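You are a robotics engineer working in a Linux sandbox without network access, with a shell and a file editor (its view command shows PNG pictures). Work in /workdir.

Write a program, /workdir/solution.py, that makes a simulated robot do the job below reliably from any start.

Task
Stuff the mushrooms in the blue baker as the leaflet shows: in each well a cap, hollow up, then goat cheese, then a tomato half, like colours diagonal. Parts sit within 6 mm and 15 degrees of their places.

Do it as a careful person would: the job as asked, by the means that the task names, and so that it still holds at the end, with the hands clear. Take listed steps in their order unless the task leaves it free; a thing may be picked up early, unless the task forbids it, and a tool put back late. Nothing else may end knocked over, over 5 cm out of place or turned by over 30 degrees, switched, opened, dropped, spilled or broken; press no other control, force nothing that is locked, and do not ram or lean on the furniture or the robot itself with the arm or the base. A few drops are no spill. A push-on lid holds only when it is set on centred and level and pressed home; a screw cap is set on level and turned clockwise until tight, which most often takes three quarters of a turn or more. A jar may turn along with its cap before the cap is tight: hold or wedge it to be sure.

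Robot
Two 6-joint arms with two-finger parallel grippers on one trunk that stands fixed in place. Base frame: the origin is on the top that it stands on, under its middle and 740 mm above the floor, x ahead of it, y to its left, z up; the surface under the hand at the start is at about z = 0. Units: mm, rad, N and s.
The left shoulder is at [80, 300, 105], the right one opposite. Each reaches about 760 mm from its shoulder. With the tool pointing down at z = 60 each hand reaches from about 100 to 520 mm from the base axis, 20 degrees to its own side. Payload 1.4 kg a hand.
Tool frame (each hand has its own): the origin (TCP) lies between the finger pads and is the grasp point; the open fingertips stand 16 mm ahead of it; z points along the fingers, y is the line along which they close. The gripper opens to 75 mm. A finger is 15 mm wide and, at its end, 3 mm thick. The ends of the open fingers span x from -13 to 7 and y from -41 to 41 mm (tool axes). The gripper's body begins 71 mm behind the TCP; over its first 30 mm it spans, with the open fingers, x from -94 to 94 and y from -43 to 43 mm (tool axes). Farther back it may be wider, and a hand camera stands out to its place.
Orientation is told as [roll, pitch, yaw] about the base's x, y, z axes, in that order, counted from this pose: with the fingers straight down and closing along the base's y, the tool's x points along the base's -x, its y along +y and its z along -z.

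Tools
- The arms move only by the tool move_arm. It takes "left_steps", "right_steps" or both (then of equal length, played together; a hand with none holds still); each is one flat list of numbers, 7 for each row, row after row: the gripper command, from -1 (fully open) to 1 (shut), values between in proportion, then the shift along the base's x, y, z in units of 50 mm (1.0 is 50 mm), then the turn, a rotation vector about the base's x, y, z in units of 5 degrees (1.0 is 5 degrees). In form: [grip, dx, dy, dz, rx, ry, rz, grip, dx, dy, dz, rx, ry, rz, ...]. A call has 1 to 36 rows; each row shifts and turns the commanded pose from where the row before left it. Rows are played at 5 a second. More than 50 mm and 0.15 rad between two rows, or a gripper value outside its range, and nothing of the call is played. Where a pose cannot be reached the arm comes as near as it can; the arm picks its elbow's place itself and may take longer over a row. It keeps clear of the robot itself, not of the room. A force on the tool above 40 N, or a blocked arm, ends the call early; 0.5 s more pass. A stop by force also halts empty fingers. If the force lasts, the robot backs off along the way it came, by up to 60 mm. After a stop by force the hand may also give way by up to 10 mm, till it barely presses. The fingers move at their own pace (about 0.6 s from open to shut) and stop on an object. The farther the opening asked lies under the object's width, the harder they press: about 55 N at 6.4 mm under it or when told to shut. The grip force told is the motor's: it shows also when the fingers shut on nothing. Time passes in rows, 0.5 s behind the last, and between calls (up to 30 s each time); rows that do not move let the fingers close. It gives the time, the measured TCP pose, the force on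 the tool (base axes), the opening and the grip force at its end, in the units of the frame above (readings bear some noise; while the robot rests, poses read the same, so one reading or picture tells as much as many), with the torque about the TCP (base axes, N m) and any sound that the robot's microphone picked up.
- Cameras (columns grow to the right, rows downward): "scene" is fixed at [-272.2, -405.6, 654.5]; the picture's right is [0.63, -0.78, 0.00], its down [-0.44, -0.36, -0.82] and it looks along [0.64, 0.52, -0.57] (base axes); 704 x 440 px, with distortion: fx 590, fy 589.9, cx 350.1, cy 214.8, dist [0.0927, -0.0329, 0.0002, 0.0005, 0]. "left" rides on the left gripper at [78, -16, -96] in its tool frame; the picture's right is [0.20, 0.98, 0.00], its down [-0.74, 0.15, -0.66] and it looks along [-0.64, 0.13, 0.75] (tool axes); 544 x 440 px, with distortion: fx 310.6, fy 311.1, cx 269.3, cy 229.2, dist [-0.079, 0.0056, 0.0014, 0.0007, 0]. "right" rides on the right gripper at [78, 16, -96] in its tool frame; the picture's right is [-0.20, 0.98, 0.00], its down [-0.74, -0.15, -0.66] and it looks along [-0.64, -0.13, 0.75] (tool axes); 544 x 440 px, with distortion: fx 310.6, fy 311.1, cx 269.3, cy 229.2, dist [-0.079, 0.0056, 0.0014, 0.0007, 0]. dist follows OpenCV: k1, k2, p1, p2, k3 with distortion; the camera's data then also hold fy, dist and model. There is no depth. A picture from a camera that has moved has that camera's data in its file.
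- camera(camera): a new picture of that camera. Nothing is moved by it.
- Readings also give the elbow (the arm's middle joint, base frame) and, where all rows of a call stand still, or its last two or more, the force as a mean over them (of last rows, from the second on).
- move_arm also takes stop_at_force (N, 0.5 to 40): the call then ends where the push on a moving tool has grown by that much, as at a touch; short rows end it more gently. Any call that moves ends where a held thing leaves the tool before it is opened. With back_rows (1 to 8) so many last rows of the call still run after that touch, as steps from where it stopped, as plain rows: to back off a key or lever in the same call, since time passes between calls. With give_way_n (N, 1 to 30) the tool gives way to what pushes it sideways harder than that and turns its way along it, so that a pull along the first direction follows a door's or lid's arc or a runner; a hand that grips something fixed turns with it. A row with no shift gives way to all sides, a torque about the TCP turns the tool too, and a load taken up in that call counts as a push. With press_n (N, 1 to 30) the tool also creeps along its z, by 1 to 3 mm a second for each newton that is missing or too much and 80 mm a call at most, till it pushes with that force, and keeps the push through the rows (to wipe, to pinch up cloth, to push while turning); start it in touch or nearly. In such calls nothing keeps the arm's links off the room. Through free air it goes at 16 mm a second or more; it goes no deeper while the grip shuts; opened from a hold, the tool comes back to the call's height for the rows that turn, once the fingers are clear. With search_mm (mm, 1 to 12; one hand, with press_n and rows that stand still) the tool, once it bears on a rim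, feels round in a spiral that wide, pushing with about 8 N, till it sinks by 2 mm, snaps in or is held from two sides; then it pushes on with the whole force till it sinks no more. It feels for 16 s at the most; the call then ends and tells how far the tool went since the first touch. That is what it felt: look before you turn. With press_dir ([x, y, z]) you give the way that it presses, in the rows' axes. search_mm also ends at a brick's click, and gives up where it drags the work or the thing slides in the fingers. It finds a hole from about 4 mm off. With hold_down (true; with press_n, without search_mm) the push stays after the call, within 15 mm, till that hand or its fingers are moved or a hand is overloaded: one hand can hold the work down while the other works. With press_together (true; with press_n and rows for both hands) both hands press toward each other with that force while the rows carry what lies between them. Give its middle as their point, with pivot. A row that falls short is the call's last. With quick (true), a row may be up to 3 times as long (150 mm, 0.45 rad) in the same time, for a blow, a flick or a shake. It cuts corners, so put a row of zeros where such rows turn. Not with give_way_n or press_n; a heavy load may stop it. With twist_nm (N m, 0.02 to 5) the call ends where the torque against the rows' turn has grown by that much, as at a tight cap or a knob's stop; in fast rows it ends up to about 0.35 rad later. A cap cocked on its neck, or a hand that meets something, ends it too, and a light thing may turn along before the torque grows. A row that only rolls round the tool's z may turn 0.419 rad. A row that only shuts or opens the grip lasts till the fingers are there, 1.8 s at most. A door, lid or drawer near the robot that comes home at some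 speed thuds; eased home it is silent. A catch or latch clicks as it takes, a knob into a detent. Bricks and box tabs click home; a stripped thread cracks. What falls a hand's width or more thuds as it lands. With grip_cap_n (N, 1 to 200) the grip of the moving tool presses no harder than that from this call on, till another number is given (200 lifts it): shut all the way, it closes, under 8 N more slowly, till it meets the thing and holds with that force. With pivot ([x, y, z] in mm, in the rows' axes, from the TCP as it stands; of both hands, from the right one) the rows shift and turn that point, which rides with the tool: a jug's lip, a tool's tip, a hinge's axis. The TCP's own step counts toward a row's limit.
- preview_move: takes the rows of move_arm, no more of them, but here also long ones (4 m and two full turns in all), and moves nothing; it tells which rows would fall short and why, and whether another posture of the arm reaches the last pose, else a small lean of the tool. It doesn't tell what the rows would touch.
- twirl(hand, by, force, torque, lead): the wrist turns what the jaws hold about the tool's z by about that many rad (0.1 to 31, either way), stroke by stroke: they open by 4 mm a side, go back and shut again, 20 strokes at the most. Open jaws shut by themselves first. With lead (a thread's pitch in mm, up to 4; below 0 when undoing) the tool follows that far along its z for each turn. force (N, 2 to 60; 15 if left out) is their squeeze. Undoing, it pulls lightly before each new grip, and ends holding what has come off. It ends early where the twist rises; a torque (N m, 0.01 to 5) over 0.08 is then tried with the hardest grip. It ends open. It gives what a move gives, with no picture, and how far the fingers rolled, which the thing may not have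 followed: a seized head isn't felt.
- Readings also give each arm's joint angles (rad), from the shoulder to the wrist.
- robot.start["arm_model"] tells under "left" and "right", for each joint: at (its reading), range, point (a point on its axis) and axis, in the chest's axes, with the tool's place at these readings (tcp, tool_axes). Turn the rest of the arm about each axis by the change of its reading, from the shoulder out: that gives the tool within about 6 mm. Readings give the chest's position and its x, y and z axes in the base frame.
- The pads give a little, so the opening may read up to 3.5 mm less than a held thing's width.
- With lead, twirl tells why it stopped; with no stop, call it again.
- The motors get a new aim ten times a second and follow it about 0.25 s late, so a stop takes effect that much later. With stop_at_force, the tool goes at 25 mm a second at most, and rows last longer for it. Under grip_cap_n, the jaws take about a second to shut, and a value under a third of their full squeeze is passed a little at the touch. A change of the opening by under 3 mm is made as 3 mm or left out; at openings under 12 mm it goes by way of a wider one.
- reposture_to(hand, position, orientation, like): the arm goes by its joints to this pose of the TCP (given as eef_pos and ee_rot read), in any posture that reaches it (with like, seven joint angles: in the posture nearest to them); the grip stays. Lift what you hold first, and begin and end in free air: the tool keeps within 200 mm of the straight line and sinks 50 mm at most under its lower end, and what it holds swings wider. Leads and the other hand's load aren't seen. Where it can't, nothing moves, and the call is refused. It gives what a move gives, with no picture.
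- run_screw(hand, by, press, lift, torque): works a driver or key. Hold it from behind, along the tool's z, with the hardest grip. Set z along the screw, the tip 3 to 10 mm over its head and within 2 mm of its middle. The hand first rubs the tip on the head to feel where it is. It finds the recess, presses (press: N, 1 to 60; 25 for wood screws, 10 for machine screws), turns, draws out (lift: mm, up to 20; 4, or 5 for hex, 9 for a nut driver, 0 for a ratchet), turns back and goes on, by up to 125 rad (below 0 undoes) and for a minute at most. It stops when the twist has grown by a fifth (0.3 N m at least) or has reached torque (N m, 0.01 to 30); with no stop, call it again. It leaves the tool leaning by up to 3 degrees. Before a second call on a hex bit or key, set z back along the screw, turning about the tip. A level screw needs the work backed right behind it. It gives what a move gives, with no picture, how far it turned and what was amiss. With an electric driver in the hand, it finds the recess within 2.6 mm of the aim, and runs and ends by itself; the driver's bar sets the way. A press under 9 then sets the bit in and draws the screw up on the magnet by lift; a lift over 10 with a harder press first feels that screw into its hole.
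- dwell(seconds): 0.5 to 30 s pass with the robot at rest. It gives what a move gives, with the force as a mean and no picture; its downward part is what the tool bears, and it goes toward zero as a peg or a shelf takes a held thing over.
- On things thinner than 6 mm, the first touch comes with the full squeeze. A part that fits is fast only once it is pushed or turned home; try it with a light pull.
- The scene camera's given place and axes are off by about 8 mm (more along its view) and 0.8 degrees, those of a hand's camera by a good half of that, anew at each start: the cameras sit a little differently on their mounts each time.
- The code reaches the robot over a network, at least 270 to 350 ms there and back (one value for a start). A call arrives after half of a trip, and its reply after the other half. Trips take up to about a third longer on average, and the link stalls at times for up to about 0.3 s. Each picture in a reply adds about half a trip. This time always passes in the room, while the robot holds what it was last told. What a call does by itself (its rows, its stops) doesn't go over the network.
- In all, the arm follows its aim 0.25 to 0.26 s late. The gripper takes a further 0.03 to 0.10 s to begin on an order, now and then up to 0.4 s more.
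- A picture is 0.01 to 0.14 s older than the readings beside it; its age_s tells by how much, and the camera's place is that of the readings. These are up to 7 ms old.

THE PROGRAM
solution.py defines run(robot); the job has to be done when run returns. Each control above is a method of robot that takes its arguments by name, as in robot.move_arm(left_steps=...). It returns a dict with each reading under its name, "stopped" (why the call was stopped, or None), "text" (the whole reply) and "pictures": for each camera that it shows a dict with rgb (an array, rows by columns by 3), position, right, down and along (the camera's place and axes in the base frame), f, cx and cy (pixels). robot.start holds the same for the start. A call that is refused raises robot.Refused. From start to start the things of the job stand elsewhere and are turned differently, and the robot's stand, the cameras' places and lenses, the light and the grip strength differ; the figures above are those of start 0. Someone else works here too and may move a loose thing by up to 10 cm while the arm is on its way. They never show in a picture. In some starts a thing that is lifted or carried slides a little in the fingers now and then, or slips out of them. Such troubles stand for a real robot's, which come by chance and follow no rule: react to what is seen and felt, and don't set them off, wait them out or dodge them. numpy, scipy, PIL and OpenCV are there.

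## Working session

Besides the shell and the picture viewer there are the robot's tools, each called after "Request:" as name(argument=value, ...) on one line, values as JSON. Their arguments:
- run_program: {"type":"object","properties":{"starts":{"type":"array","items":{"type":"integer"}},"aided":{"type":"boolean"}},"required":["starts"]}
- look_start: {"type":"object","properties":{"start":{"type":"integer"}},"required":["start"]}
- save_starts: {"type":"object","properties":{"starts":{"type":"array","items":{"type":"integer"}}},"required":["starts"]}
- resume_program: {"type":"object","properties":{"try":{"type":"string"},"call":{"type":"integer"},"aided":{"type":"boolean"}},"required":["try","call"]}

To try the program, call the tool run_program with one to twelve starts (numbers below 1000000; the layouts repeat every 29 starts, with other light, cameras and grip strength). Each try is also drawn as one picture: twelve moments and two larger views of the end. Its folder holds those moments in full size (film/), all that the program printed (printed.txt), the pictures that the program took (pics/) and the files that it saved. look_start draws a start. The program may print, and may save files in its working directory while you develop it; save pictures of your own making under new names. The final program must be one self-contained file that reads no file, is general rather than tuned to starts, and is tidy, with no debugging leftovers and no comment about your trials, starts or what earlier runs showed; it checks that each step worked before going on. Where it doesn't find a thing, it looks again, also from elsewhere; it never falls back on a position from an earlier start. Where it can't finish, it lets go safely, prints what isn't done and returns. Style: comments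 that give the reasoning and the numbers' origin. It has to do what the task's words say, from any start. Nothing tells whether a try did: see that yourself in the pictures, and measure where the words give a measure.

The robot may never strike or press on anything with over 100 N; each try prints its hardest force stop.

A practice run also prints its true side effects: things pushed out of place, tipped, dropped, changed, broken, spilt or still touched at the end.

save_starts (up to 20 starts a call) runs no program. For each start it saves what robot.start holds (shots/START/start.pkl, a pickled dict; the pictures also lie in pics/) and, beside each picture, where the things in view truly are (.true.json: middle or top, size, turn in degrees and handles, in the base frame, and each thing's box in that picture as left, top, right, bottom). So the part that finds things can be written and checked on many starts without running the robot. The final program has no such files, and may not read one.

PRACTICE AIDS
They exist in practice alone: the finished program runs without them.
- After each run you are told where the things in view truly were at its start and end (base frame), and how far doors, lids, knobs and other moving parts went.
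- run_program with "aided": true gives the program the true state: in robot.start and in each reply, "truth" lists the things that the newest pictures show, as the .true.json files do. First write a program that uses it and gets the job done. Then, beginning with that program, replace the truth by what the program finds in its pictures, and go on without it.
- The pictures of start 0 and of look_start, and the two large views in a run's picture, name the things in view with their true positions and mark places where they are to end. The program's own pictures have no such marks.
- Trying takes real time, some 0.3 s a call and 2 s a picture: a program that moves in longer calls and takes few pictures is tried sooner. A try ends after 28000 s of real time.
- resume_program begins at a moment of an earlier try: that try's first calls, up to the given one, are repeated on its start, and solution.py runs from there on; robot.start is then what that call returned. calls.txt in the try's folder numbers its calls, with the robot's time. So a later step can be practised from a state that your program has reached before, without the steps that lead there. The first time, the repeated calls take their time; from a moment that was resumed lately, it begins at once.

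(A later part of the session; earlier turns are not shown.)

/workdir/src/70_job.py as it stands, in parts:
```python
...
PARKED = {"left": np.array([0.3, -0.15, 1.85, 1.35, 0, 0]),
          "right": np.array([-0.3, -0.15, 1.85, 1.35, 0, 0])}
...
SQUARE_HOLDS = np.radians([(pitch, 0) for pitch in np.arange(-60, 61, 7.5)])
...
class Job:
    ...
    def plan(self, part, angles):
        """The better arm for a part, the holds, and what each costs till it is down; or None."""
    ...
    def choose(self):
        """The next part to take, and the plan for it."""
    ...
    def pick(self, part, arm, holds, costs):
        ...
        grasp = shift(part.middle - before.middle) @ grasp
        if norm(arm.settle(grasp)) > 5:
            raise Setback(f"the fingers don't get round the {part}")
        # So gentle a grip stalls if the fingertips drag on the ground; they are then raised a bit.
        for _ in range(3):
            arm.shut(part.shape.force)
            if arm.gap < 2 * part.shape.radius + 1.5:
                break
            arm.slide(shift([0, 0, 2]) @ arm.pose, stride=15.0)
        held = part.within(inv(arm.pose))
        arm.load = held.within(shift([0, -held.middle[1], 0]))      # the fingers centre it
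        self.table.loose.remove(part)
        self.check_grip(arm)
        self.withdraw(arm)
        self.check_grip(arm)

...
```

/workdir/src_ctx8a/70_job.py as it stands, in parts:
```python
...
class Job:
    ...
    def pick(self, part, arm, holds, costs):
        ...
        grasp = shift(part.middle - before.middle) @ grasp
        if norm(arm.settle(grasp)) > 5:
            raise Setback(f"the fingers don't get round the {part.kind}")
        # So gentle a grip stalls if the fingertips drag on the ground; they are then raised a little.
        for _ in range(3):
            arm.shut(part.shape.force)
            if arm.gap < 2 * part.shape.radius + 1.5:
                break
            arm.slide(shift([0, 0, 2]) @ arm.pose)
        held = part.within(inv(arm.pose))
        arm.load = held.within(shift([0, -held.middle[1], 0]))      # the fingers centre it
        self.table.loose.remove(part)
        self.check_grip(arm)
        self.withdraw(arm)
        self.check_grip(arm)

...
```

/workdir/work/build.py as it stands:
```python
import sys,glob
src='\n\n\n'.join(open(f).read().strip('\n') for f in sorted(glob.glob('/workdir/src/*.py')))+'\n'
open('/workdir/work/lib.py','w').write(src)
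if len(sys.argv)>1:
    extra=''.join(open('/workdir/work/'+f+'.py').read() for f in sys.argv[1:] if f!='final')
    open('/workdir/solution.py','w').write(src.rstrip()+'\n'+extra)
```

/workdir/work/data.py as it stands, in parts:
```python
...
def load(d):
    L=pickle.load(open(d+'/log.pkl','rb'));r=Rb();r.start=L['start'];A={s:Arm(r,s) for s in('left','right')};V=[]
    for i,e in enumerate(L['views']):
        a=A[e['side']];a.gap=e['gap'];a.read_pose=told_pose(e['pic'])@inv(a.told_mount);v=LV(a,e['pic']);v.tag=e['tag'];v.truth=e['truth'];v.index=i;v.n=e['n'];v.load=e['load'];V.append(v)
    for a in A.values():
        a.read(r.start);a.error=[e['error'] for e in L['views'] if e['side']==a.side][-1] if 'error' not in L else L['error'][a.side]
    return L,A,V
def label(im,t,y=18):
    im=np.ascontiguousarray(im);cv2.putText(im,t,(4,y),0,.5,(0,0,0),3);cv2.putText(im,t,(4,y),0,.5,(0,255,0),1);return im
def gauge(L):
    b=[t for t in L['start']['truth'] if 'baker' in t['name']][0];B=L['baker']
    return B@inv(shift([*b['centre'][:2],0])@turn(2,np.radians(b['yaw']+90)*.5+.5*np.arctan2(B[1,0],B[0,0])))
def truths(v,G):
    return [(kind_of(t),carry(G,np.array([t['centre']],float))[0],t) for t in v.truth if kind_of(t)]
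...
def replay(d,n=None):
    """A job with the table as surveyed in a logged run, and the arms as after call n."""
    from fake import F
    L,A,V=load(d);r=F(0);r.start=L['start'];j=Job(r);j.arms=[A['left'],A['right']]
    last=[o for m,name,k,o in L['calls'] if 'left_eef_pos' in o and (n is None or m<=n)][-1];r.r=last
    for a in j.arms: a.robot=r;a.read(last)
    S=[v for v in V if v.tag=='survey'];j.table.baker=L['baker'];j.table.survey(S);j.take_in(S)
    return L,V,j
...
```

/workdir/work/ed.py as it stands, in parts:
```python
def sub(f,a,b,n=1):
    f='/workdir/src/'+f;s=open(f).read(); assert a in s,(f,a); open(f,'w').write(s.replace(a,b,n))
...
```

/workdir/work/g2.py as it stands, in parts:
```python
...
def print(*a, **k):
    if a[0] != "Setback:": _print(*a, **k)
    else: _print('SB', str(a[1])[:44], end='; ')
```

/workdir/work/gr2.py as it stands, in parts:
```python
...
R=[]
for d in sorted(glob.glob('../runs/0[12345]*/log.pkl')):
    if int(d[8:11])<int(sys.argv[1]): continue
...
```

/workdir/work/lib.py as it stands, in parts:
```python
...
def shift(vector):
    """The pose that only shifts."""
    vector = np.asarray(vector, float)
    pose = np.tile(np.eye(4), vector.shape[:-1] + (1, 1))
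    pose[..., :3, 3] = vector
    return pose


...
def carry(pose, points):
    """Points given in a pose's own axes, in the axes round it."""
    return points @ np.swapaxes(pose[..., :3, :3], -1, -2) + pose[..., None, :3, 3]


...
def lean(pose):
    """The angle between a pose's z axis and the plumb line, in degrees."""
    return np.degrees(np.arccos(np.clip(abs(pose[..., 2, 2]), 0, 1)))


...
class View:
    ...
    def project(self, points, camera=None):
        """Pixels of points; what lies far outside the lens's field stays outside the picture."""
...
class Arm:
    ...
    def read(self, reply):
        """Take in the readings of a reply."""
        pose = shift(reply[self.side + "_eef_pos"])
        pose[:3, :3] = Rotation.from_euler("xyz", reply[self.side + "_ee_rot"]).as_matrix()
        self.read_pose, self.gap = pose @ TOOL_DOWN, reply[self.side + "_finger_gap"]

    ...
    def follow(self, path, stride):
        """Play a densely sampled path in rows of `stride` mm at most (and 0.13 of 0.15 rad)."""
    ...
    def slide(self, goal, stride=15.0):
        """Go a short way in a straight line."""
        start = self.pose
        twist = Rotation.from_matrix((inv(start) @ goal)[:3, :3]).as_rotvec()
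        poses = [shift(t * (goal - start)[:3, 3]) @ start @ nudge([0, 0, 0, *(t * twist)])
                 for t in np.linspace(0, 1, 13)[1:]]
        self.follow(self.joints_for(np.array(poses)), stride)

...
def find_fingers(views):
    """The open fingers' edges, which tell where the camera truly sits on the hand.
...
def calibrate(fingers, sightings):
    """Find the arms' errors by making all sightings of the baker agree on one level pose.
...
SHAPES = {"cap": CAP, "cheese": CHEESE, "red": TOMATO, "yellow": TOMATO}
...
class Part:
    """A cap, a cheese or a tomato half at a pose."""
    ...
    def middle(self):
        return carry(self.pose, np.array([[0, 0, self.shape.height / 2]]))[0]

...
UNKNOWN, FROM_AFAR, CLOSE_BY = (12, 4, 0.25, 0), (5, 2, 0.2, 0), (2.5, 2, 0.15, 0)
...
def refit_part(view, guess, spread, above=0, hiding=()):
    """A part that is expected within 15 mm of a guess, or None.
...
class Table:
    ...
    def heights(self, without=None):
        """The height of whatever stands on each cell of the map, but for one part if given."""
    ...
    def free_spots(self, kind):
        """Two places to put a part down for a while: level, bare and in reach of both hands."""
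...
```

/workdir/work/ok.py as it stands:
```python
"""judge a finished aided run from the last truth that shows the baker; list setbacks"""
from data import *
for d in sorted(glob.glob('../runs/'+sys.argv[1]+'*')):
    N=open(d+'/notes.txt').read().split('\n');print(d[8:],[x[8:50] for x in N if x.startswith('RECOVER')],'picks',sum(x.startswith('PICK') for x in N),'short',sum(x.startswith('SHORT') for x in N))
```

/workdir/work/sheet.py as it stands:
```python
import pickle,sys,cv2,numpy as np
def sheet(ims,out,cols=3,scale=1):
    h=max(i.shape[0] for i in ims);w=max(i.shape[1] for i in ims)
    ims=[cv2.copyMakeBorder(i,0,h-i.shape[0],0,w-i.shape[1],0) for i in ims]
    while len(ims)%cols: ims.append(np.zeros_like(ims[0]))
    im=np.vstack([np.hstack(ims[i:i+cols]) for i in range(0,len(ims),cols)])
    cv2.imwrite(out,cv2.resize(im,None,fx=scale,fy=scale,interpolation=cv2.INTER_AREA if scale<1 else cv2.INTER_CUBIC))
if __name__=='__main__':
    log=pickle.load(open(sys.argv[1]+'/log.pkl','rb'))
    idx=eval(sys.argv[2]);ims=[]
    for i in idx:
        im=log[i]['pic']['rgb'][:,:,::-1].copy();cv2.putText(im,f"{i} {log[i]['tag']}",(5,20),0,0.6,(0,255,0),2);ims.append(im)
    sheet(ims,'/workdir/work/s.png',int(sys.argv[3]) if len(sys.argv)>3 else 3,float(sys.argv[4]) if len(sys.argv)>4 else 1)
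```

```bash
cd /workdir/work; export OMP_NUM_THREADS=1 OPENBLAS_NUM_THREADS=1
cat > e_tmp.py <<'EOF'
from ed import *
sub('70_job.py','arm.slide(shift([0, 0, 2]) @ arm.pose, stride=15.0)','arm.slide(shift([0, 0, 2]) @ arm.pose)')
EOF
python3 e_tmp.py; python3 build.py
mkdir -p old; python3 - <<'EOF'
import glob
open('/workdir/work/old/lib.py','w').write('\n\n\n'.join(open(f).read().strip('\n') for f in sorted(glob.glob('/workdir/src_ctx8a/*.py')))+'\n')
EOF
cat > reg.py <<'EOF'
import sys,importlib.util
if sys.argv[1]=='old':
    sp=importlib.util.spec_from_file_location('lib','/workdir/work/old/lib.py');m=importlib.util.module_from_spec(sp);sys.modules['lib']=m;sp.loader.exec_module(m)
from data import *
for d in sys.argv[2:]:
    L,A,V=load('../runs/'+d)
    S=[v for v in V if v.tag=='survey'];n=S[-1].n
    # calibration again
    for a in A.values(): a.error=np.zeros(18)
    fingers=[];sight=[]
    for side,cnt in(('left',8),('right',5)):
        own=[v for v in S if v.arm.side==side][-cnt-4:]
        fingers.append(find_fingers(own[:cnt]));sight+=list(filter(None,map(find_baker,own)))
    b,mis=calibrate(fingers,sight);print(d,b[:2,3].round(2),mis.round(2).tolist(),np.round(A['left'].error*100,1).tolist())
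    L,V,j=replay('../runs/'+d,n)
    print([(p.kind,p.middle.round(1).tolist(),round(float(lean(p.pose)))) for p in j.table.loose]);print(j.table.heights().sum(),[s.middle.tolist() for s in j.table.free_spots('cap')[:2]])
    for a in j.arms: a.follow(np.linspace(a.joints,PARKED[a.side],10),45.)
    p,arm,holds,c=j.choose();print(p.kind,p.middle,arm.side,c.round(2).tolist())
    for p in j.table.loose[:12]:
        pl=j.plan(p,SQUARE_HOLDS);print(p.kind,None if pl is None else (pl[0].side,round(pl[2].min(),2)),end='; ')
    print()
    for v in V:
        e=L['views'][v.index]
        for f in e.get('fits',[])[:1]:
            if v.index%9==0:
                q=refit_part(v,Part(f[0],f[1]),CLOSE_BY);print(v.index,None if q is None else q.middle.round(2).tolist(),end='; ')
    print()
EOF
(python3 reg.py old 024_start63 024_start74 024_start84 > /tmp/old.txt 2>&1 &); python3 reg.py new 024_start63 024_start74 024_start84 > /tmp/new.txt 2>&1; sleep 15; diff /tmp/old.txt /tmp/new.txt && echo same; wc /tmp/new.txt; cut -c1-250 /tmp/new.txt | head -8
```

```text
same
  18  604 4633 /tmp/new.txt
024_start63 [338.1  68.3] [1.25, 0.25, 0.33, 0.52, 0.43, 0.58, 0.4, 0.78, 0.37, 0.63, 0.48, 1.67, 0.45] [-0.3, -0.3, 1.8, 5.5, -0.5, -1.0, -42.3, 78.5, 6.2, -172.5, 174.6, 13.3, -127.2, -106.1, 418.8, -0.3, -0.3, 0.2]
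[('cheese', [247.3, -235.2, 7.9], 6), ('yellow', [100.5, -17.0, 10.4], 1), ('cheese', [395.5, -198.8, 7.0], 6), ('cap', [270.7, 247.0, 21.1], 3), ('cap', [170.4, 4.1, 8.2], 6), ('yellow', [140.3, -205.1, 8.7], 5), ('red', [135.5, 136.5, 9.4], 2), ('c
6.3207804e+07 [[335.0, -95.0, 19.15], [132.5, -100.0, 12.15]]
cap [170.4   4.1   8.2] left [23.86, 20.65, 17.8, 15.42, 13.5, 12.07, 3.32, 2.14, 1.39, 1.04, 1.14, 1.67, 2.63, 10.08, 13.74, 18.23, 19.75]
cheese ('right', np.float64(9.04)); yellow ('left', np.float64(9.12)); cheese ('right', np.float64(9.04)); cap ('left', np.float64(1.04)); cap ('left', np.float64(1.04)); yellow ('right', np.float64(9.14)); red ('left', np.float64(9.12)); cap ('left'
27 [293.79, 28.07, 18.99]; 36 [299.18, 114.71, 21.62]; 45 [384.64, 108.32, 18.44]; 54 [127.35, -102.29, 9.9]; 63 [242.7, -93.64, 17.95]; 72 [390.41, -196.54, 12.94]; 81 [301.01, 111.0, 49.93]; 90 [383.67, 108.23, 48.32]; 99 [292.96, 29.35, 54.8]; 108
024_start74 [327.8  80.3] [0.42, 0.32, 0.39, 0.43, 0.32, 0.77, 0.68, 0.45, 0.32, 0.33, 0.32, 0.42] [-0.4, -1.2, 0.8, 6.4, 0.1, -1.0, 17.9, -53.9, 112.3, -133.6, 112.5, -268.9, -34.4, -89.8, 428.3, 0.4, -0.0, 0.2]
[('cheese', [332.6, -46.5, 16.1], 1), ('cheese', [304.5, -138.8, 14.7], 6), ('cheese', [339.8, -251.7, 7.9], 6), ('cap', [287.2, 289.8, 24.6], 5), ('cheese', [177.4, 51.2, 8.5], 4), ('cap', [234.0, 382.7, 9.6], 4), ('red', [179.4, -74.9, 11.9], 3), (
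```

```bash
cd /workdir; cp -r src src_ctx9a; python3 work/build.py devlog g2
```

```text
(no output)
```

Request:
run_program(starts=[94,95,96,97,98,121], aided=true)

```text
start 94: the program ran to its end; ended at 744 s after 513 calls; force stops 0; side effects: none; picture: runs/029_start94/film.png
truly, at the start (base frame, mm): blue mushroom baker middle [362.0, 197.0, 8.0], turned -90.0 degrees; mushroom cap middle [394.0, 486.0, 24.0], turned 102.0 degrees; goat cheese round middle [200.0, 113.0, 10.0], turned 21.0 degrees; red tomato half middle [132.0, -67.0, 11.0], turned 94.0 degrees; mushroom cap middle [362.0, 306.0, 24.0], turned 94.0 degrees; goat cheese round middle [393.0, 30.0, 17.0], turned 169.0 degrees; yellow tomato half middle [381.0, -49.0, 18.0], turned -172.0 degrees; mushroom cap middle [253.0, 453.0, 24.0], turned 66.0 degrees; goat cheese round middle [384.0, -143.0, 10.0], turned 23.0 degrees; yellow tomato half middle [234.0, -51.0, 18.0], turned -73.0 degrees; mushroom cap middle [271.0, 290.0, 17.0], turned 106.0 degrees; goat cheese round middle [312.0, -149.0, 10.0], turned 24.0 degrees; red tomato half middle [472.0, -20.0, 18.0], turned 83.0 degrees; yellow probe lead middle [377.0, -289.0, 2.0]; red-tied lamb shank middle [393.0, -387.0, 32.0], turned 0.0 degrees; red probe lead middle [377.0, -209.0, 2.0]
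truly, at the end (base frame, mm): blue mushroom baker middle [362.0, 197.0, 8.0], turned -90.0 degrees; mushroom cap middle [405.0, 154.0, 18.0], turned -115.0 degrees; goat cheese round middle [319.0, 155.0, 31.0], turned 66.0 degrees; red tomato half middle [321.0, 155.0, 52.0], turned 101.0 degrees; mushroom cap middle [404.0, 240.0, 18.0], turned 94.0 degrees; goat cheese round middle [403.0, 155.0, 31.0], turned 176.0 degrees; yellow tomato half middle [404.0, 156.0, 52.0], turned -149.0 degrees; mushroom cap middle [320.0, 239.0, 18.0], turned 65.0 degrees; goat cheese round middle [404.0, 239.0, 31.0], turned 41.0 degrees; yellow tomato half middle [321.0, 240.0, 52.0], turned -27.0 degrees; mushroom cap middle [318.0, 153.0, 18.0], turned 101.0 degrees; goat cheese round middle [321.0, 238.0, 31.0], turned 54.0 degrees; red tomato half middle [404.0, 240.0, 52.0], turned 121.0 degrees; yellow probe middle [247.0, -310.0, 6.0], turned 90.0 degrees; red-tied lamb shank middle [393.0, -387.0, 32.0], turned 0.0 degrees; yellow plug middle [231.0, -270.0, 6.0], turned 90.0 degrees
All four mushrooms are stuffed.
cpu 59 views 116

start 95: the program ran to its end; ended at 692 s after 481 calls; force stops 0; side effects: none; picture: runs/029_start95/film.png
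truly, at the start (base frame, mm): blue mushroom baker middle [334.0, 214.0, 8.0], turned -90.0 degrees; mushroom cap middle [380.0, 576.0, 12.0], turned 4.0 degrees; goat cheese round middle [337.0, 82.0, 17.0], turned -170.0 degrees; red tomato half middle [161.0, 149.0, 11.0], turned 105.0 degrees; mushroom cap middle [182.0, 278.0, 12.0], turned -3.0 degrees; goat cheese round middle [254.0, 39.0, 17.0], turned -165.0 degrees; yellow tomato half middle [395.0, -84.0, 11.0], turned 76.0 degrees; mushroom cap middle [173.0, 423.0, 13.0], turned -88.0 degrees; goat cheese round middle [233.0, -31.0, 17.0], turned -70.0 degrees; yellow tomato half middle [165.0, 58.0, 11.0], turned -156.0 degrees; mushroom cap middle [437.0, 282.0, 17.0], turned -71.0 degrees; goat cheese round middle [427.0, 91.0, 17.0], turned 86.0 degrees; red tomato half middle [347.0, -33.0, 18.0], turned 65.0 degrees; red-tied lamb shank middle [393.0, -337.0, 32.0], turned 0.0 degrees; yellow probe lead middle [377.0, -239.0, 2.0]; yellow-tied lamb shank middle [393.0, -405.0, 32.0], turned 0.0 degrees
truly, at the end (base frame, mm): blue mushroom baker middle [334.0, 214.0, 8.0], turned -90.0 degrees; mushroom cap middle [293.0, 256.0, 18.0], turned -47.0 degrees; goat cheese round middle [375.0, 172.0, 31.0], turned -155.0 degrees; red tomato half middle [294.0, 171.0, 52.0], turned 105.0 degrees; mushroom cap middle [292.0, 172.0, 18.0], turned -3.0 degrees; goat cheese round middle [293.0, 172.0, 31.0], turned -149.0 degrees; yellow tomato half middle [291.0, 255.0, 52.0], turned 107.0 degrees; mushroom cap middle [376.0, 171.0, 18.0], turned -126.0 degrees; goat cheese round middle [293.0, 257.0, 31.0], turned -8.0 degrees; yellow tomato half middle [374.0, 171.0, 52.0], turned -66.0 degrees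; mushroom cap middle [378.0, 257.0, 18.0], turned -55.0 degrees; goat cheese round middle [376.0, 257.0, 31.0], turned 117.0 degrees; red tomato half middle [376.0, 256.0, 52.0], turned 103.0 degrees; oven thermometer middle [232.0, -440.0, 16.0], turned -90.0 degrees; small maple board middle [310.0, 432.0, 6.0], turned -88.0 degrees; red-tied lamb shank middle [393.0, -337.0, 32.0], turned 0.0 degrees
All four mushrooms are stuffed.
cpu 67 views 118

start 96: the program ran to its end; ended at 732 s after 507 calls; force stops 0; side effects: none; picture: runs/029_start96/film.png
truly, at the start (base frame, mm): blue mushroom baker middle [338.0, 182.0, 8.0], turned -90.0 degrees; mushroom cap middle [367.0, 469.0, 24.0], turned -26.0 degrees; goat cheese round middle [194.0, 156.0, 10.0], turned 7.0 degrees; red tomato half middle [293.0, -155.0, 11.0], turned -21.0 degrees; mushroom cap middle [456.0, 228.0, 17.0], turned -83.0 degrees; goat cheese round middle [226.0, -42.0, 17.0], turned -89.0 degrees; yellow tomato half middle [79.0, 72.0, 11.0], turned 126.0 degrees; goat cheese round middle [309.0, 44.0, 17.0], turned 143.0 degrees; yellow tomato half middle [190.0, 19.0, 15.0], turned 38.0 degrees; mushroom cap middle [182.0, 375.0, 12.0], turned -117.0 degrees; goat cheese round middle [408.0, 22.0, 17.0], turned -154.0 degrees; red tomato half middle [126.0, 193.0, 11.0], turned 47.0 degrees; yellow probe lead middle [377.0, -289.0, 2.0]; red-tied lamb shank middle [393.0, -387.0, 32.0], turned 0.0 degrees; red probe lead middle [377.0, -209.0, 2.0]; small maple board middle [325.0, 385.0, 6.0], turned -89.0 degrees
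truly, at the end (base frame, mm): blue mushroom baker middle [338.0, 182.0, 8.0], turned -90.0 degrees; mushroom cap middle [297.0, 140.0, 18.0], turned -71.0 degrees; goat cheese round middle [297.0, 224.0, 31.0], turned 53.0 degrees; red tomato half middle [381.0, 224.0, 52.0], turned 24.0 degrees; mushroom cap middle [380.0, 142.0, 18.0], turned -55.0 degrees; goat cheese round middle [382.0, 223.0, 31.0], turned -36.0 degrees; yellow tomato half middle [297.0, 223.0, 52.0], turned -129.0 degrees; mushroom cap middle [380.0, 224.0, 18.0], turned 172.0 degrees; goat cheese round middle [294.0, 140.0, 31.0], turned 144.0 degrees; yellow tomato half middle [378.0, 140.0, 52.0], turned 39.0 degrees; mushroom cap middle [297.0, 223.0, 18.0], turned 155.0 degrees; goat cheese round middle [380.0, 141.0, 31.0], turned -146.0 degrees; red tomato half middle [294.0, 139.0, 52.0], turned 116.0 degrees; yellow probe middle [247.0, -310.0, 6.0], turned 90.0 degrees; small maple board middle [325.0, 385.0, 6.0], turned -89.0 degrees; yellow plug middle [231.0, -270.0, 6.0], turned 90.0 degrees
SB the mushroom cap wasn't seen where it lay; SB the mushroom cap wasn't seen where it lay; All four mushrooms are stuffed.
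cpu 67 views 123

start 97: the program ran to its end; ended at 902 s after 584 calls; force stops 0; side effects: none; picture: runs/029_start97/film.png
truly, at the start (base frame, mm): blue mushroom baker middle [333.0, 74.0, 8.0], turned -85.0 degrees; mushroom cap middle [400.0, 378.0, 24.0], turned -93.0 degrees; goat cheese round middle [452.0, -58.0, 17.0], turned -100.0 degrees; red tomato half middle [121.0, -39.0, 11.0], turned -45.0 degrees; mushroom cap middle [197.0, 356.0, 12.0], turned 132.0 degrees; goat cheese round middle [381.0, -253.0, 10.0], turned 176.0 degrees; yellow tomato half middle [183.0, 111.0, 11.0], turned -12.0 degrees; mushroom cap middle [160.0, 183.0, 12.0], turned 153.0 degrees; goat cheese round middle [63.0, -101.0, 10.0], turned 9.0 degrees; yellow tomato half middle [543.0, -197.0, 11.0], turned 25.0 degrees; mushroom cap middle [341.0, 196.0, 18.0], turned -162.0 degrees; goat cheese round middle [218.0, -68.0, 17.0], turned -138.0 degrees; red tomato half middle [309.0, -97.0, 18.0], turned -155.0 degrees; red probe lead middle [377.0, -309.0, 2.0]; small maple board middle [340.0, 299.0, 6.0], turned -95.0 degrees; yellow probe lead middle [377.0, -389.0, 2.0]
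truly, at the end (base frame, mm): blue mushroom baker middle [333.0, 74.0, 8.0], turned -85.0 degrees; mushroom cap middle [372.0, 119.0, 18.0], turned 47.0 degrees; goat cheese round middle [294.0, 29.0, 31.0], turned -73.0 degrees; red tomato half middle [372.0, 121.0, 52.0], turned 12.0 degrees; mushroom cap middle [379.0, 37.0, 18.0], turned 25.0 degrees; goat cheese round middle [372.0, 121.0, 31.0], turned 128.0 degrees; yellow tomato half middle [288.0, 113.0, 52.0], turned -7.0 degrees; mushroom cap middle [294.0, 28.0, 18.0], turned 135.0 degrees; goat cheese round middle [288.0, 112.0, 31.0], turned 58.0 degrees; yellow tomato half middle [380.0, 37.0, 52.0], turned 88.0 degrees; mushroom cap middle [289.0, 111.0, 18.0], turned -147.0 degrees; goat cheese round middle [380.0, 36.0, 31.0], turned -148.0 degrees; red tomato half middle [294.0, 29.0, 52.0], turned 180.0 degrees; red probe middle [247.0, -330.0, 6.0], turned 90.0 degrees; yellow plug middle [231.0, -370.0, 6.0], turned 90.0 degrees; yellow probe middle [247.0, -410.0, 6.0], turned 90.0 degrees
SB the goat cheese wasn't seen where it lay; SB there is no free way; All four mushrooms are stuffed.
cpu 72 views 134

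start 98: the program ran to its end; ended at 809 s after 537 calls; force stops 0; side effects: none; picture: runs/029_start98/film.png
truly, at the start (base frame, mm): blue mushroom baker middle [338.0, 134.0, 8.0], turned -90.0 degrees; mushroom cap middle [198.0, 142.0, 12.0], turned 31.0 degrees; goat cheese round middle [358.0, -208.0, 10.0], turned -44.0 degrees; red tomato half middle [205.0, -131.0, 18.0], turned 136.0 degrees; mushroom cap middle [407.0, 327.0, 24.0], turned -49.0 degrees; goat cheese round middle [459.0, -59.0, 17.0], turned -15.0 degrees; yellow tomato half middle [144.0, 53.0, 11.0], turned -39.0 degrees; mushroom cap middle [457.0, 443.0, 15.0], turned 38.0 degrees; goat cheese round middle [182.0, -186.0, 10.0], turned 6.0 degrees; yellow tomato half middle [219.0, -7.0, 18.0], turned -172.0 degrees; mushroom cap middle [302.0, 19.0, 19.0], turned 23.0 degrees; goat cheese round middle [469.0, -116.0, 17.0], turned -120.0 degrees; red tomato half middle [68.0, 92.0, 11.0], turned 11.0 degrees; red probe lead middle [377.0, -259.0, 2.0]; yellow probe lead middle [377.0, -339.0, 2.0]; small maple board middle [313.0, 384.0, 6.0], turned -108.0 degrees
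truly, at the end (base frame, mm): blue mushroom baker middle [338.0, 134.0, 8.0], turned -90.0 degrees; mushroom cap middle [295.0, 175.0, 18.0], turned 68.0 degrees; goat cheese round middle [296.0, 176.0, 31.0], turned -118.0 degrees; red tomato half middle [380.0, 175.0, 52.0], turned -179.0 degrees; mushroom cap middle [380.0, 175.0, 18.0], turned -101.0 degrees; goat cheese round middle [297.0, 91.0, 31.0], turned 24.0 degrees; yellow tomato half middle [381.0, 94.0, 52.0], turned 10.0 degrees; mushroom cap middle [379.0, 93.0, 18.0], turned -37.0 degrees; goat cheese round middle [381.0, 175.0, 31.0], turned 51.0 degrees; yellow tomato half middle [295.0, 176.0, 52.0], turned -127.0 degrees; mushroom cap middle [296.0, 91.0, 18.0], turned 27.0 degrees; goat cheese round middle [380.0, 95.0, 31.0], turned -97.0 degrees; red tomato half middle [296.0, 92.0, 52.0], turned 56.0 degrees; yellow probe middle [247.0, -360.0, 6.0], turned 90.0 degrees; yellow plug middle [231.0, -320.0, 6.0], turned 90.0 degrees; small maple board middle [313.0, 384.0, 6.0], turned -108.0 degrees
SB the yellow tomato half wasn't seen where it ; All four mushrooms are stuffed.
cpu 66 views 122

start 121: the program ran to its end; ended at 833 s after 548 calls; force stops 0; side effects: none; picture: runs/029_start121/film.png
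truly, at the start (base frame, mm): blue mushroom baker middle [341.0, 69.0, 8.0], turned -94.0 degrees; mushroom cap middle [416.0, 456.0, 18.0], turned -106.0 degrees; goat cheese round middle [517.0, -208.0, 10.0], turned -33.0 degrees; red tomato half middle [139.0, 138.0, 11.0], turned 120.0 degrees; mushroom cap middle [273.0, 248.0, 24.0], turned 32.0 degrees; goat cheese round middle [395.0, -196.0, 14.0], turned -160.0 degrees; yellow tomato half middle [143.0, -205.0, 11.0], turned -62.0 degrees; mushroom cap middle [222.0, 364.0, 24.0], turned 35.0 degrees; goat cheese round middle [251.0, -236.0, 10.0], turned -63.0 degrees; yellow tomato half middle [106.0, -16.0, 11.0], turned -73.0 degrees; mushroom cap middle [174.0, 6.0, 12.0], turned 102.0 degrees; goat cheese round middle [247.0, -90.0, 17.0], turned -8.0 degrees; red tomato half middle [462.0, -91.0, 18.0], turned 30.0 degrees; red probe lead middle [377.0, -309.0, 2.0]; small maple board middle [332.0, 333.0, 6.0], turned -71.0 degrees; yellow probe lead middle [377.0, -389.0, 2.0]
truly, at the end (base frame, mm): blue mushroom baker middle [341.0, 69.0, 8.0], turned -94.0 degrees; mushroom cap middle [382.0, 26.0, 18.0], turned 82.0 degrees; goat cheese round middle [385.0, 109.0, 31.0], turned -7.0 degrees; red tomato half middle [299.0, 33.0, 52.0], turned 100.0 degrees; mushroom cap middle [303.0, 114.0, 18.0], turned 35.0 degrees; goat cheese round middle [383.0, 28.0, 31.0], turned -125.0 degrees; yellow tomato half middle [383.0, 28.0, 52.0], turned -117.0 degrees; mushroom cap middle [387.0, 108.0, 18.0], turned 46.0 degrees; goat cheese round middle [303.0, 114.0, 31.0], turned -59.0 degrees; yellow tomato half middle [302.0, 113.0, 52.0], turned -24.0 degrees; mushroom cap middle [298.0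, 31.0, 18.0], turned 77.0 degrees; goat cheese round middle [299.0, 32.0, 31.0], turned -34.0 degrees; red tomato half middle [386.0, 108.0, 52.0], turned 45.0 degrees; red probe middle [247.0, -330.0, 6.0], turned 90.0 degrees; yellow plug middle [231.0, -370.0, 6.0], turned 90.0 degrees; yellow probe middle [247.0, -410.0, 6.0], turned 90.0 degrees
SB the red tomato half wasn't seen where it lay; SB the red tomato half wasn't seen where it lay; All four mushrooms are stuffed.
cpu 78 views 123
```

```bash
cd /workdir/work; export OMP_NUM_THREADS=1 OPENBLAS_NUM_THREADS=1; python3 ok.py 029; cat gr.py; python3 gr.py 29 "red yellow" | tail -40; grep -h RECOVER ../runs/029_*/notes.txt
```

```text
029_start121 ["394 the red tomato half wasn't seen where ", "507 the red tomato half wasn't seen where "] picks 15 short 2
029_start94 [] picks 12 short 0
029_start95 [] picks 13 short 0
029_start96 ["183 the mushroom cap wasn't seen where it ", "189 the mushroom cap wasn't seen where it "] picks 15 short 0
029_start97 ["311 the goat cheese wasn't seen where it l", '319 there is no free way'] picks 16 short 0
029_start98 ["435 the yellow tomato half wasn't seen whe"] picks 14 short 0
import glob,pickle,sys,numpy as np,collections
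for d in sorted(glob.glob('../runs/0[12345]*/log.pkl')):
    if int(d[8:11])<int(sys.argv[1]): continue
    L=pickle.load(open(d,'rb'));C=L['calls']
    picks=[(int(n.split()[1]),n.split()[3]) for n in L['notes'] if n.startswith('PICK')];out=[]
    for i,(n,name,k,o) in enumerate(C):
        kind=([p[1] for p in picks if p[0]<n] or [None])[-1]
        side='left' if 'left_steps' in k else 'right'
        if 'grip_cap_n' in k and kind in sys.argv[2].split(): out.append('%s%.1f/%.1f'%(side[0],o[side+'_finger_gap'],o[side+'_finger_force']))
    print(d[8:19].strip('/').replace('_start','_'),' '.join(out))
029_12 r40.8/0.0 r40.8/0.1 r25.9/1.4 l40.6/0.1 l25.4/4.1 r40.6/0.1 r25.1/3.3 l40.3/0.0 l25.6/1.5
029_94 l40.1/0.1 l25.1/4.2 l40.9/0.0 l26.0/1.6 l40.1/0.0 l25.5/3.4 l40.5/0.2 l25.8/1.6
029_95 l40.0/0.0 l24.9/4.7 l40.0/0.0 l25.4/4.3 l40.3/0.0 l25.1/4.2 l40.9/0.1 l26.1/1.7
029_96 l40.8/0.1 l26.0/0.8 l40.8/0.1 l25.2/4.3 l40.8/0.1 l25.4/3.7 l40.4/0.1 l25.6/3.0
029_97 l40.8/0.2 l26.1/1.3 r40.8/0.1 r25.2/2.9 l39.9/0.0 l25.5/2.6 r40.8/0.0 r26.1/1.6 r39.9/0.0 r24.9/4.2
029_98 l40.6/0.0 l25.9/2.5 l39.8/0.0 l39.8/0.1 l24.7/4.9 l40.8/0.1 l26.2/1.7 l39.8/0.0 l24.7/5.4
RECOVER 394 the red tomato half wasn't seen where it lay
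RECOVER 507 the red tomato half wasn't seen where it lay
RECOVER 183 the mushroom cap wasn't seen where it lay
RECOVER 189 the mushroom cap wasn't seen where it lay
RECOVER 311 the goat cheese wasn't seen where it lay
RECOVER 319 there is no free way
RECOVER 435 the yellow tomato half wasn't seen where it lay
```

```bash
cd /workdir/work; export OMP_NUM_THREADS=1 OPENBLAS_NUM_THREADS=1; cat n.sh; for r in 029_start121 029_start96 029_start97 029_start98; do echo == $r; grep -B5 -A7 RECOVER ../runs/$r/notes.txt | cut -c1-150; done; grep SHORT ../runs/029_start121/notes.txt | cut -c1-260
```

```text
#!/bin/bash
# compact notes: n.sh RUN [context-before] -> lines before each RECOVER
grep -B${2:-5} -E "^RECOVER|^SHORT" /workdir/runs/$1/notes.txt | grep -v "^LOOSE" | sed 's/^  fit //; s/  */ /g; s/\[ /[/g; s/ gap / g/; s/ lean / l/; s/ z / z/' | cut -c1-110 | tr '\n' '|' | sed 's/|--|/\n/g; s/|\(RECOVER[^|]*\)|/|\1\n/g'; echo
== 029_start121
  fit v88 cap [ 0.3 -0.2  0.3] lean 2 z 4.9 gap 74.6
ACCEPT 387 True well 3 [ 0.5  0.6 21. ]
PICK 387 right red [457.4 -92.4  17.2] lean 1 holds 17
  fit v89 red [ 0.  -0.   0.2] lean 2 z 7.1 gap 74.9
  fit v90 red None gap 40.8
RECOVER 394 the red tomato half wasn't seen where it lay
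  fit v91 cheese [-0.8  0.2 -0. ] lean 1 z 21.0 gap 74.6
  fit v91 cap [-0.6 -0.   0.2] lean 2 z 5.9 gap 74.6
ACCEPT 399 True well 0 [-0.8  0.2 21. ]
  fit v91 cheese [2.6 2.6 0. ] lean 3 z 22.3 gap 74.6
  fit v91 cap [-0.2 -0.1 -0. ] lean 2 z 7.4 gap 74.6
ACCEPT 399 True well 1 [ 2.4  2.8 21. ]
  fit v91 cheese [2.4 3.2 0. ] lean 2 z 21.5 gap 74.6
--
  fit v112 yellow [ 1.9  2.7 -0.2] lean 3 z 39.8 gap 75.0
  fit v112 cap [ 0.3 -0.3 -0.1] lean 1 z 5.4 gap 75.0
ACCEPT 504 True well 2 [ 1.8  2.8 41. ]
PICK 504 left red [458.  -90.   18.1] lean 0 holds 17
  fit v113 red None gap 74.2
RECOVER 507 the red tomato half wasn't seen where it lay
  fit v114 cheese [-0.9  0.3 -0. ] lean 2 z 21.3 gap 74.2
  fit v114 cap [0.  0.2 0.1] lean 1 z 6.6 gap 74.2
ACCEPT 509 True well 0 [-0.9  0.3 21. ]
  fit v114 red [ 1.6  2.9 -0.2] lean 1 z 42.5 gap 74.2
  fit v114 cap [0.2 0.  0.1] lean 2 z 7.5 gap 74.2
ACCEPT 509 True well 1 [ 1.4  3.  41. ]
  fit v114 yellow [ 1.9  2.6 -0.2] lean 1 z 41.3 gap 74.2
== 029_start96
  fit v48 cap [0.8 0.8 0.2] lean 2 z 5.5 gap 74.8
ACCEPT 177 True well 1 [0.8 0.7 6. ]
PICK 177 left cap [249.  520.7   9.9] lean 1 holds 17
  fit v49 cap [-0.3 -0.4 -0.9] lean 2 z -1.0 gap 74.8
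  fit v50 cap None gap 74.8
RECOVER 183 the mushroom cap wasn't seen where it lay
  fit v51 cap [1.1 0.8 0.3] lean 0 z 6.7 gap 74.8
ACCEPT 187 True well 1 [1.1 0.8 6. ]
  fit v51 cap [-0.   2.  -0.1] lean 2 z 5.4 gap 74.8
ACCEPT 187 True well 2 [-0.  2.  6.]
  fit v51 cap [ 1.4 -0.3  0. ] lean 2 z 6.4 gap 74.8
ACCEPT 187 True well 3 [ 1.4 -0.3  6. ]
PICK 187 left cap [249.2 518.8  11.7] lean 0 holds 17
  fit v52 cap None gap 74.8
RECOVER 189 the mushroom cap wasn't seen where it lay
  fit v53 cap [1.1 0.8 0.3] lean 0 z 6.7 gap 74.8
ACCEPT 191 True well 1 [1.1 0.8 6. ]
  fit v53 cap [ 0.   2.  -0.1] lean 1 z 5.3 gap 74.8
ACCEPT 191 True well 2 [0.1 2.  6. ]
  fit v53 cap [ 1.3 -0.3  0.1] lean 2 z 6.4 gap 74.8
ACCEPT 191 True well 3 [ 1.3 -0.3  6. ]
PICK 191 left cap [198.4 540.6  10.7] lean 1 holds 17
== 029_start97
  fit v74 cap [-0.1 -0.3 -0.2] lean 2 z 5.9 gap 75.0
ACCEPT 304 True well 3 [ 0.6 -0.4 21. ]
PICK 304 right cheese [ 378.2 -250.     7.7] lean 1 holds 17
  fit v75 cheese [-0.3 -0.5 -2.3] lean 47 z -4.9 gap 75.0
  fit v76 cheese None gap 47.1
RECOVER 311 the goat cheese wasn't seen where it lay
  fit v77 cap [ 0.7 -1.   0. ] lean 4 z 5.5 gap 75.0
ACCEPT 316 True well 0 [ 0.6 -1.   6. ]
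  fit v77 cheese [-0.4  0.4 -0. ] lean 1 z 22.9 gap 75.0
  fit v77 cap [ 0.4 -0.1 -0. ] lean 1 z 8.1 gap 75.0
ACCEPT 316 True well 1 [-0.4  0.5 21. ]
  fit v77 cheese [ 1.3  0.3 -0.1] lean 0 z 21.9 gap 75.0
  fit v77 cap [-0.1  0.   0.1] lean 1 z 6.9 gap 75.0
--
  fit v77 cheese [ 1.4 -0.4 -0.1] lean 0 z 22.7 gap 75.0
  fit v77 cap [ 0.1  0.3 -0.3] lean 1 z 7.3 gap 75.0
ACCEPT 316 True well 3 [ 1.4 -0.5 21. ]
PICK 316 left cheese [ 381.4 -255.    13.5] lean 47 holds 17
  fit v78 cheese [-0.   0.1  0. ] lean 3 z 0.0 gap 75.0
RECOVER 319 there is no free way
  fit v79 cap [ 0.4 -1.   0. ] lean 4 z 5.4 gap 75.0
ACCEPT 321 True well 0 [ 0.3 -1.1  6. ]
  fit v79 cheese [-0.6  0.4 -0.1] lean 1 z 23.2 gap 75.0
  fit v79 cap [-0.1 -0.  -0. ] lean 1 z 8.2 gap 75.0
ACCEPT 321 True well 1 [-0.6  0.4 21. ]
  fit v79 cheese [ 1.1  0.2 -0. ] lean 1 z 21.9 gap 75.0
  fit v79 cap [-0.1 -0.1  0.2] lean 1 z 7.1 gap 75.0
== 029_start98
  fit v96 cap [-1.   0.  -0.2] lean 1 z 7.3 gap 74.9
ACCEPT 429 True well 3 [-0.7  0.2 41. ]
PICK 429 left yellow [143.7  53.8   9.8] lean 1 holds 17
  fit v97 yellow [ 0.   0.2 -0.2] lean 2 z -0.3 gap 74.9
  fit v98 yellow None gap 39.8
RECOVER 435 the yellow tomato half wasn't seen where it lay
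  fit v99 cheese [ 1.1 -0.7 -0. ] lean 2 z 21.2 gap 74.9
  fit v99 cap [-0.   0.1 -0.1] lean 2 z 6.2 gap 74.9
ACCEPT 439 True well 0 [ 1.1 -0.7 21. ]
  fit v99 cheese [ 1.  -0.1  0. ] lean 1 z 21.8 gap 74.9
  fit v99 cap [-0.   0.1  0.1] lean 1 z 6.9 gap 74.9
ACCEPT 439 True well 1 [ 1.  -0.1 21. ]
  fit v99 cheese [-0.3  3.5 -0.2] lean 2 z 21.3 gap 74.9
SHORT 187 1: the arm would meet the robot's body; short by 6.0 mm and 0.0 rad)
SHORT 188 1: the arm would meet the robot's body; short by 3.0 mm and 0.0 rad)
```

```bash
cd /workdir/work; export OMP_NUM_THREADS=1 OPENBLAS_NUM_THREADS=1
cat > v1.py <<'EOF'
from data import *
ims=[]
for r,idx in eval(sys.argv[1]):
    L,A,V=load('../runs/'+r);G=gauge(L)
    for i in idx:
        v=V[i];im=np.ascontiguousarray(v.rgb[:,:,::-1]).copy()
        for f in L['views'][i].get('fits',[]):
            for pose,col in((f[1],(255,0,0)),(f[2],(0,255,0))):
                if pose is not None:
                    px=v.project(carry(pose,SHAPES[f[0]].skin));cv2.polylines(im,[cv2.convexHull(px.round().astype(np.int32))],True,col,1)
            print(r,i,f[0],Part(f[0],f[1]).middle,[(c.round(),t.get('tilt')) for k,c,t in truths(v,G) if k==f[0] and norm(c-Part(f[0],f[1]).middle)<130])
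        ims.append(label(im,f'{r[4:]} {i}'))
sheet(ims,'/workdir/work/s.png',int(sys.argv[2]),float(sys.argv[3]))
EOF
python3 v1.py "[('029_start97',[75,76,78]),('029_start121',[89,90,113]),('029_start96',[49,50]),('029_start98',[98])]" 3 0.9
```

```text
029_start97 75 cheese [ 381.7 -254.5   15.8] [(array([ 375., -254.,   10.]), 0)]
029_start97 76 cheese [ 381.4 -255.    18.4] [(array([ 375., -254.,   10.]), 0)]
029_start97 78 cheese [ 375.4 -257.9   10.7] [(array([ 375., -254.,   10.]), 0)]
029_start121 89 red [458.  -89.9  18. ] [(array([459., -91.,  18.]), 0)]
029_start121 90 red [458.  -90.   17.6] [(array([402., -78.,  18.]), 0)]
029_start121 113 red [458.  -90.   17.6] [(array([402., -78.,  18.]), 0)]
029_start96 49 cap [249.5 519.2  12.7] [(array([249., 520.,  12.]), 0)]
029_start96 50 cap [249.2 518.8  12.2] [(array([198., 541.,  12.]), 0)]
029_start98 98 yellow [143.8  53.3  10.6] [(array([110., 104.,  11.]), 0)]
```

View /workdir/work/s.png

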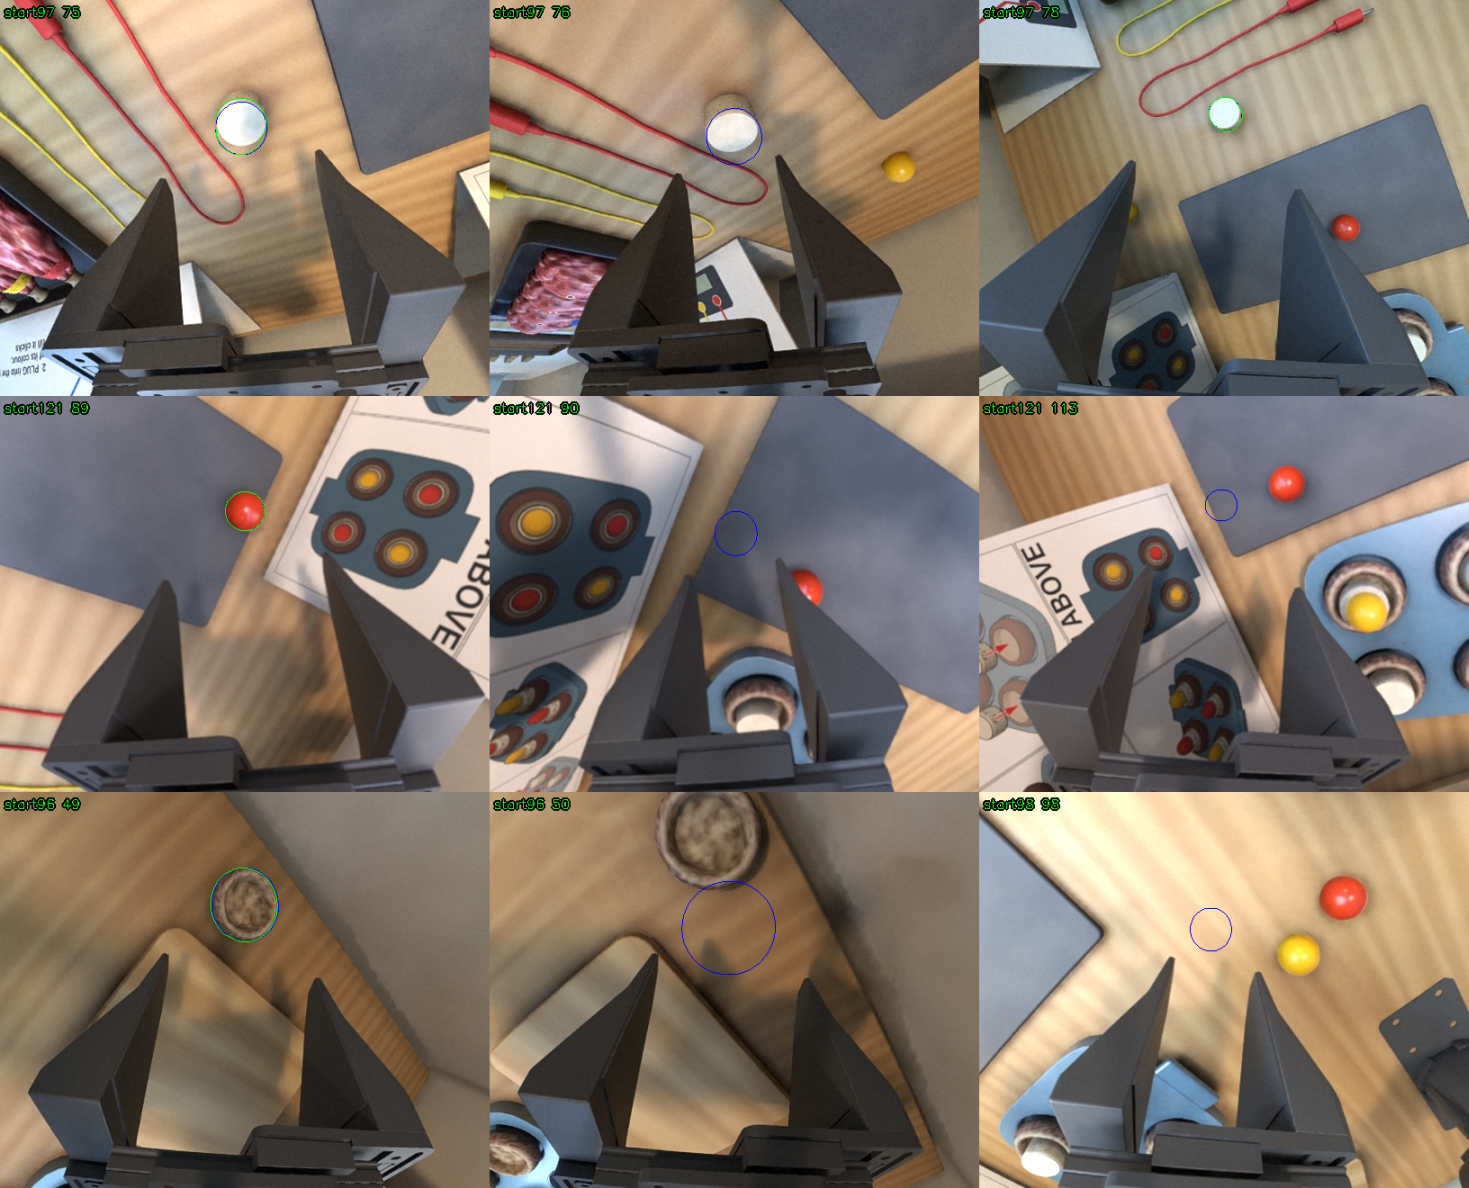

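```bash
cd /workdir; export OMP_NUM_THREADS=1 OPENBLAS_NUM_THREADS=1; python3 work/build.py final; ls runs/029_start94; wc solution.py; awk 'length>100' solution.py; grep -n -i -E "trial|start [0-9]|earlier run|runs/|debug|todo|open\(|pickle|truth\b" solution.py; python3 - <<'EOF'
import ast,collections
src=open('/workdir/solution.py').read();t=ast.parse(src)
names=collections.Counter()
for n in ast.walk(t):
    if isinstance(n,ast.Name) and isinstance(n.ctx,ast.Load): names[n.id]+=1
    if isinstance(n,ast.Attribute) and isinstance(n.ctx,ast.Load): names[n.attr]+=1
defs=set()
for n in ast.walk(t):
    if isinstance(n,(ast.FunctionDef,ast.ClassDef)): defs.add(n.name)
    if isinstance(n,ast.Name) and isinstance(n.ctx,ast.Store): defs.add(n.id)
    if isinstance(n,ast.Attribute) and isinstance(n.ctx,ast.Store): defs.add(n.attr)
    if isinstance(n,ast.arg): defs.add(n.arg)
    if isinstance(n,ast.alias): defs.add(n.asname or n.name)
print('unused',sorted(d for d in defs if not names[d]))
import builtins
print('undefined',sorted({n.id for n in ast.walk(t) if isinstance(n,ast.Name) and isinstance(n.ctx,ast.Load)}-defs-set(dir(builtins))))
EOF
```

```text
calls.txt
film
film.png
log.pkl
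notes.txt
pics
printed.txt
solution.py
 1873 12417 93575 solution.py
355:        """How far the nearest joint is from its end, by the reading or in truth."""
unused ['_', '__init__', '__str__', 'run']
undefined []
```

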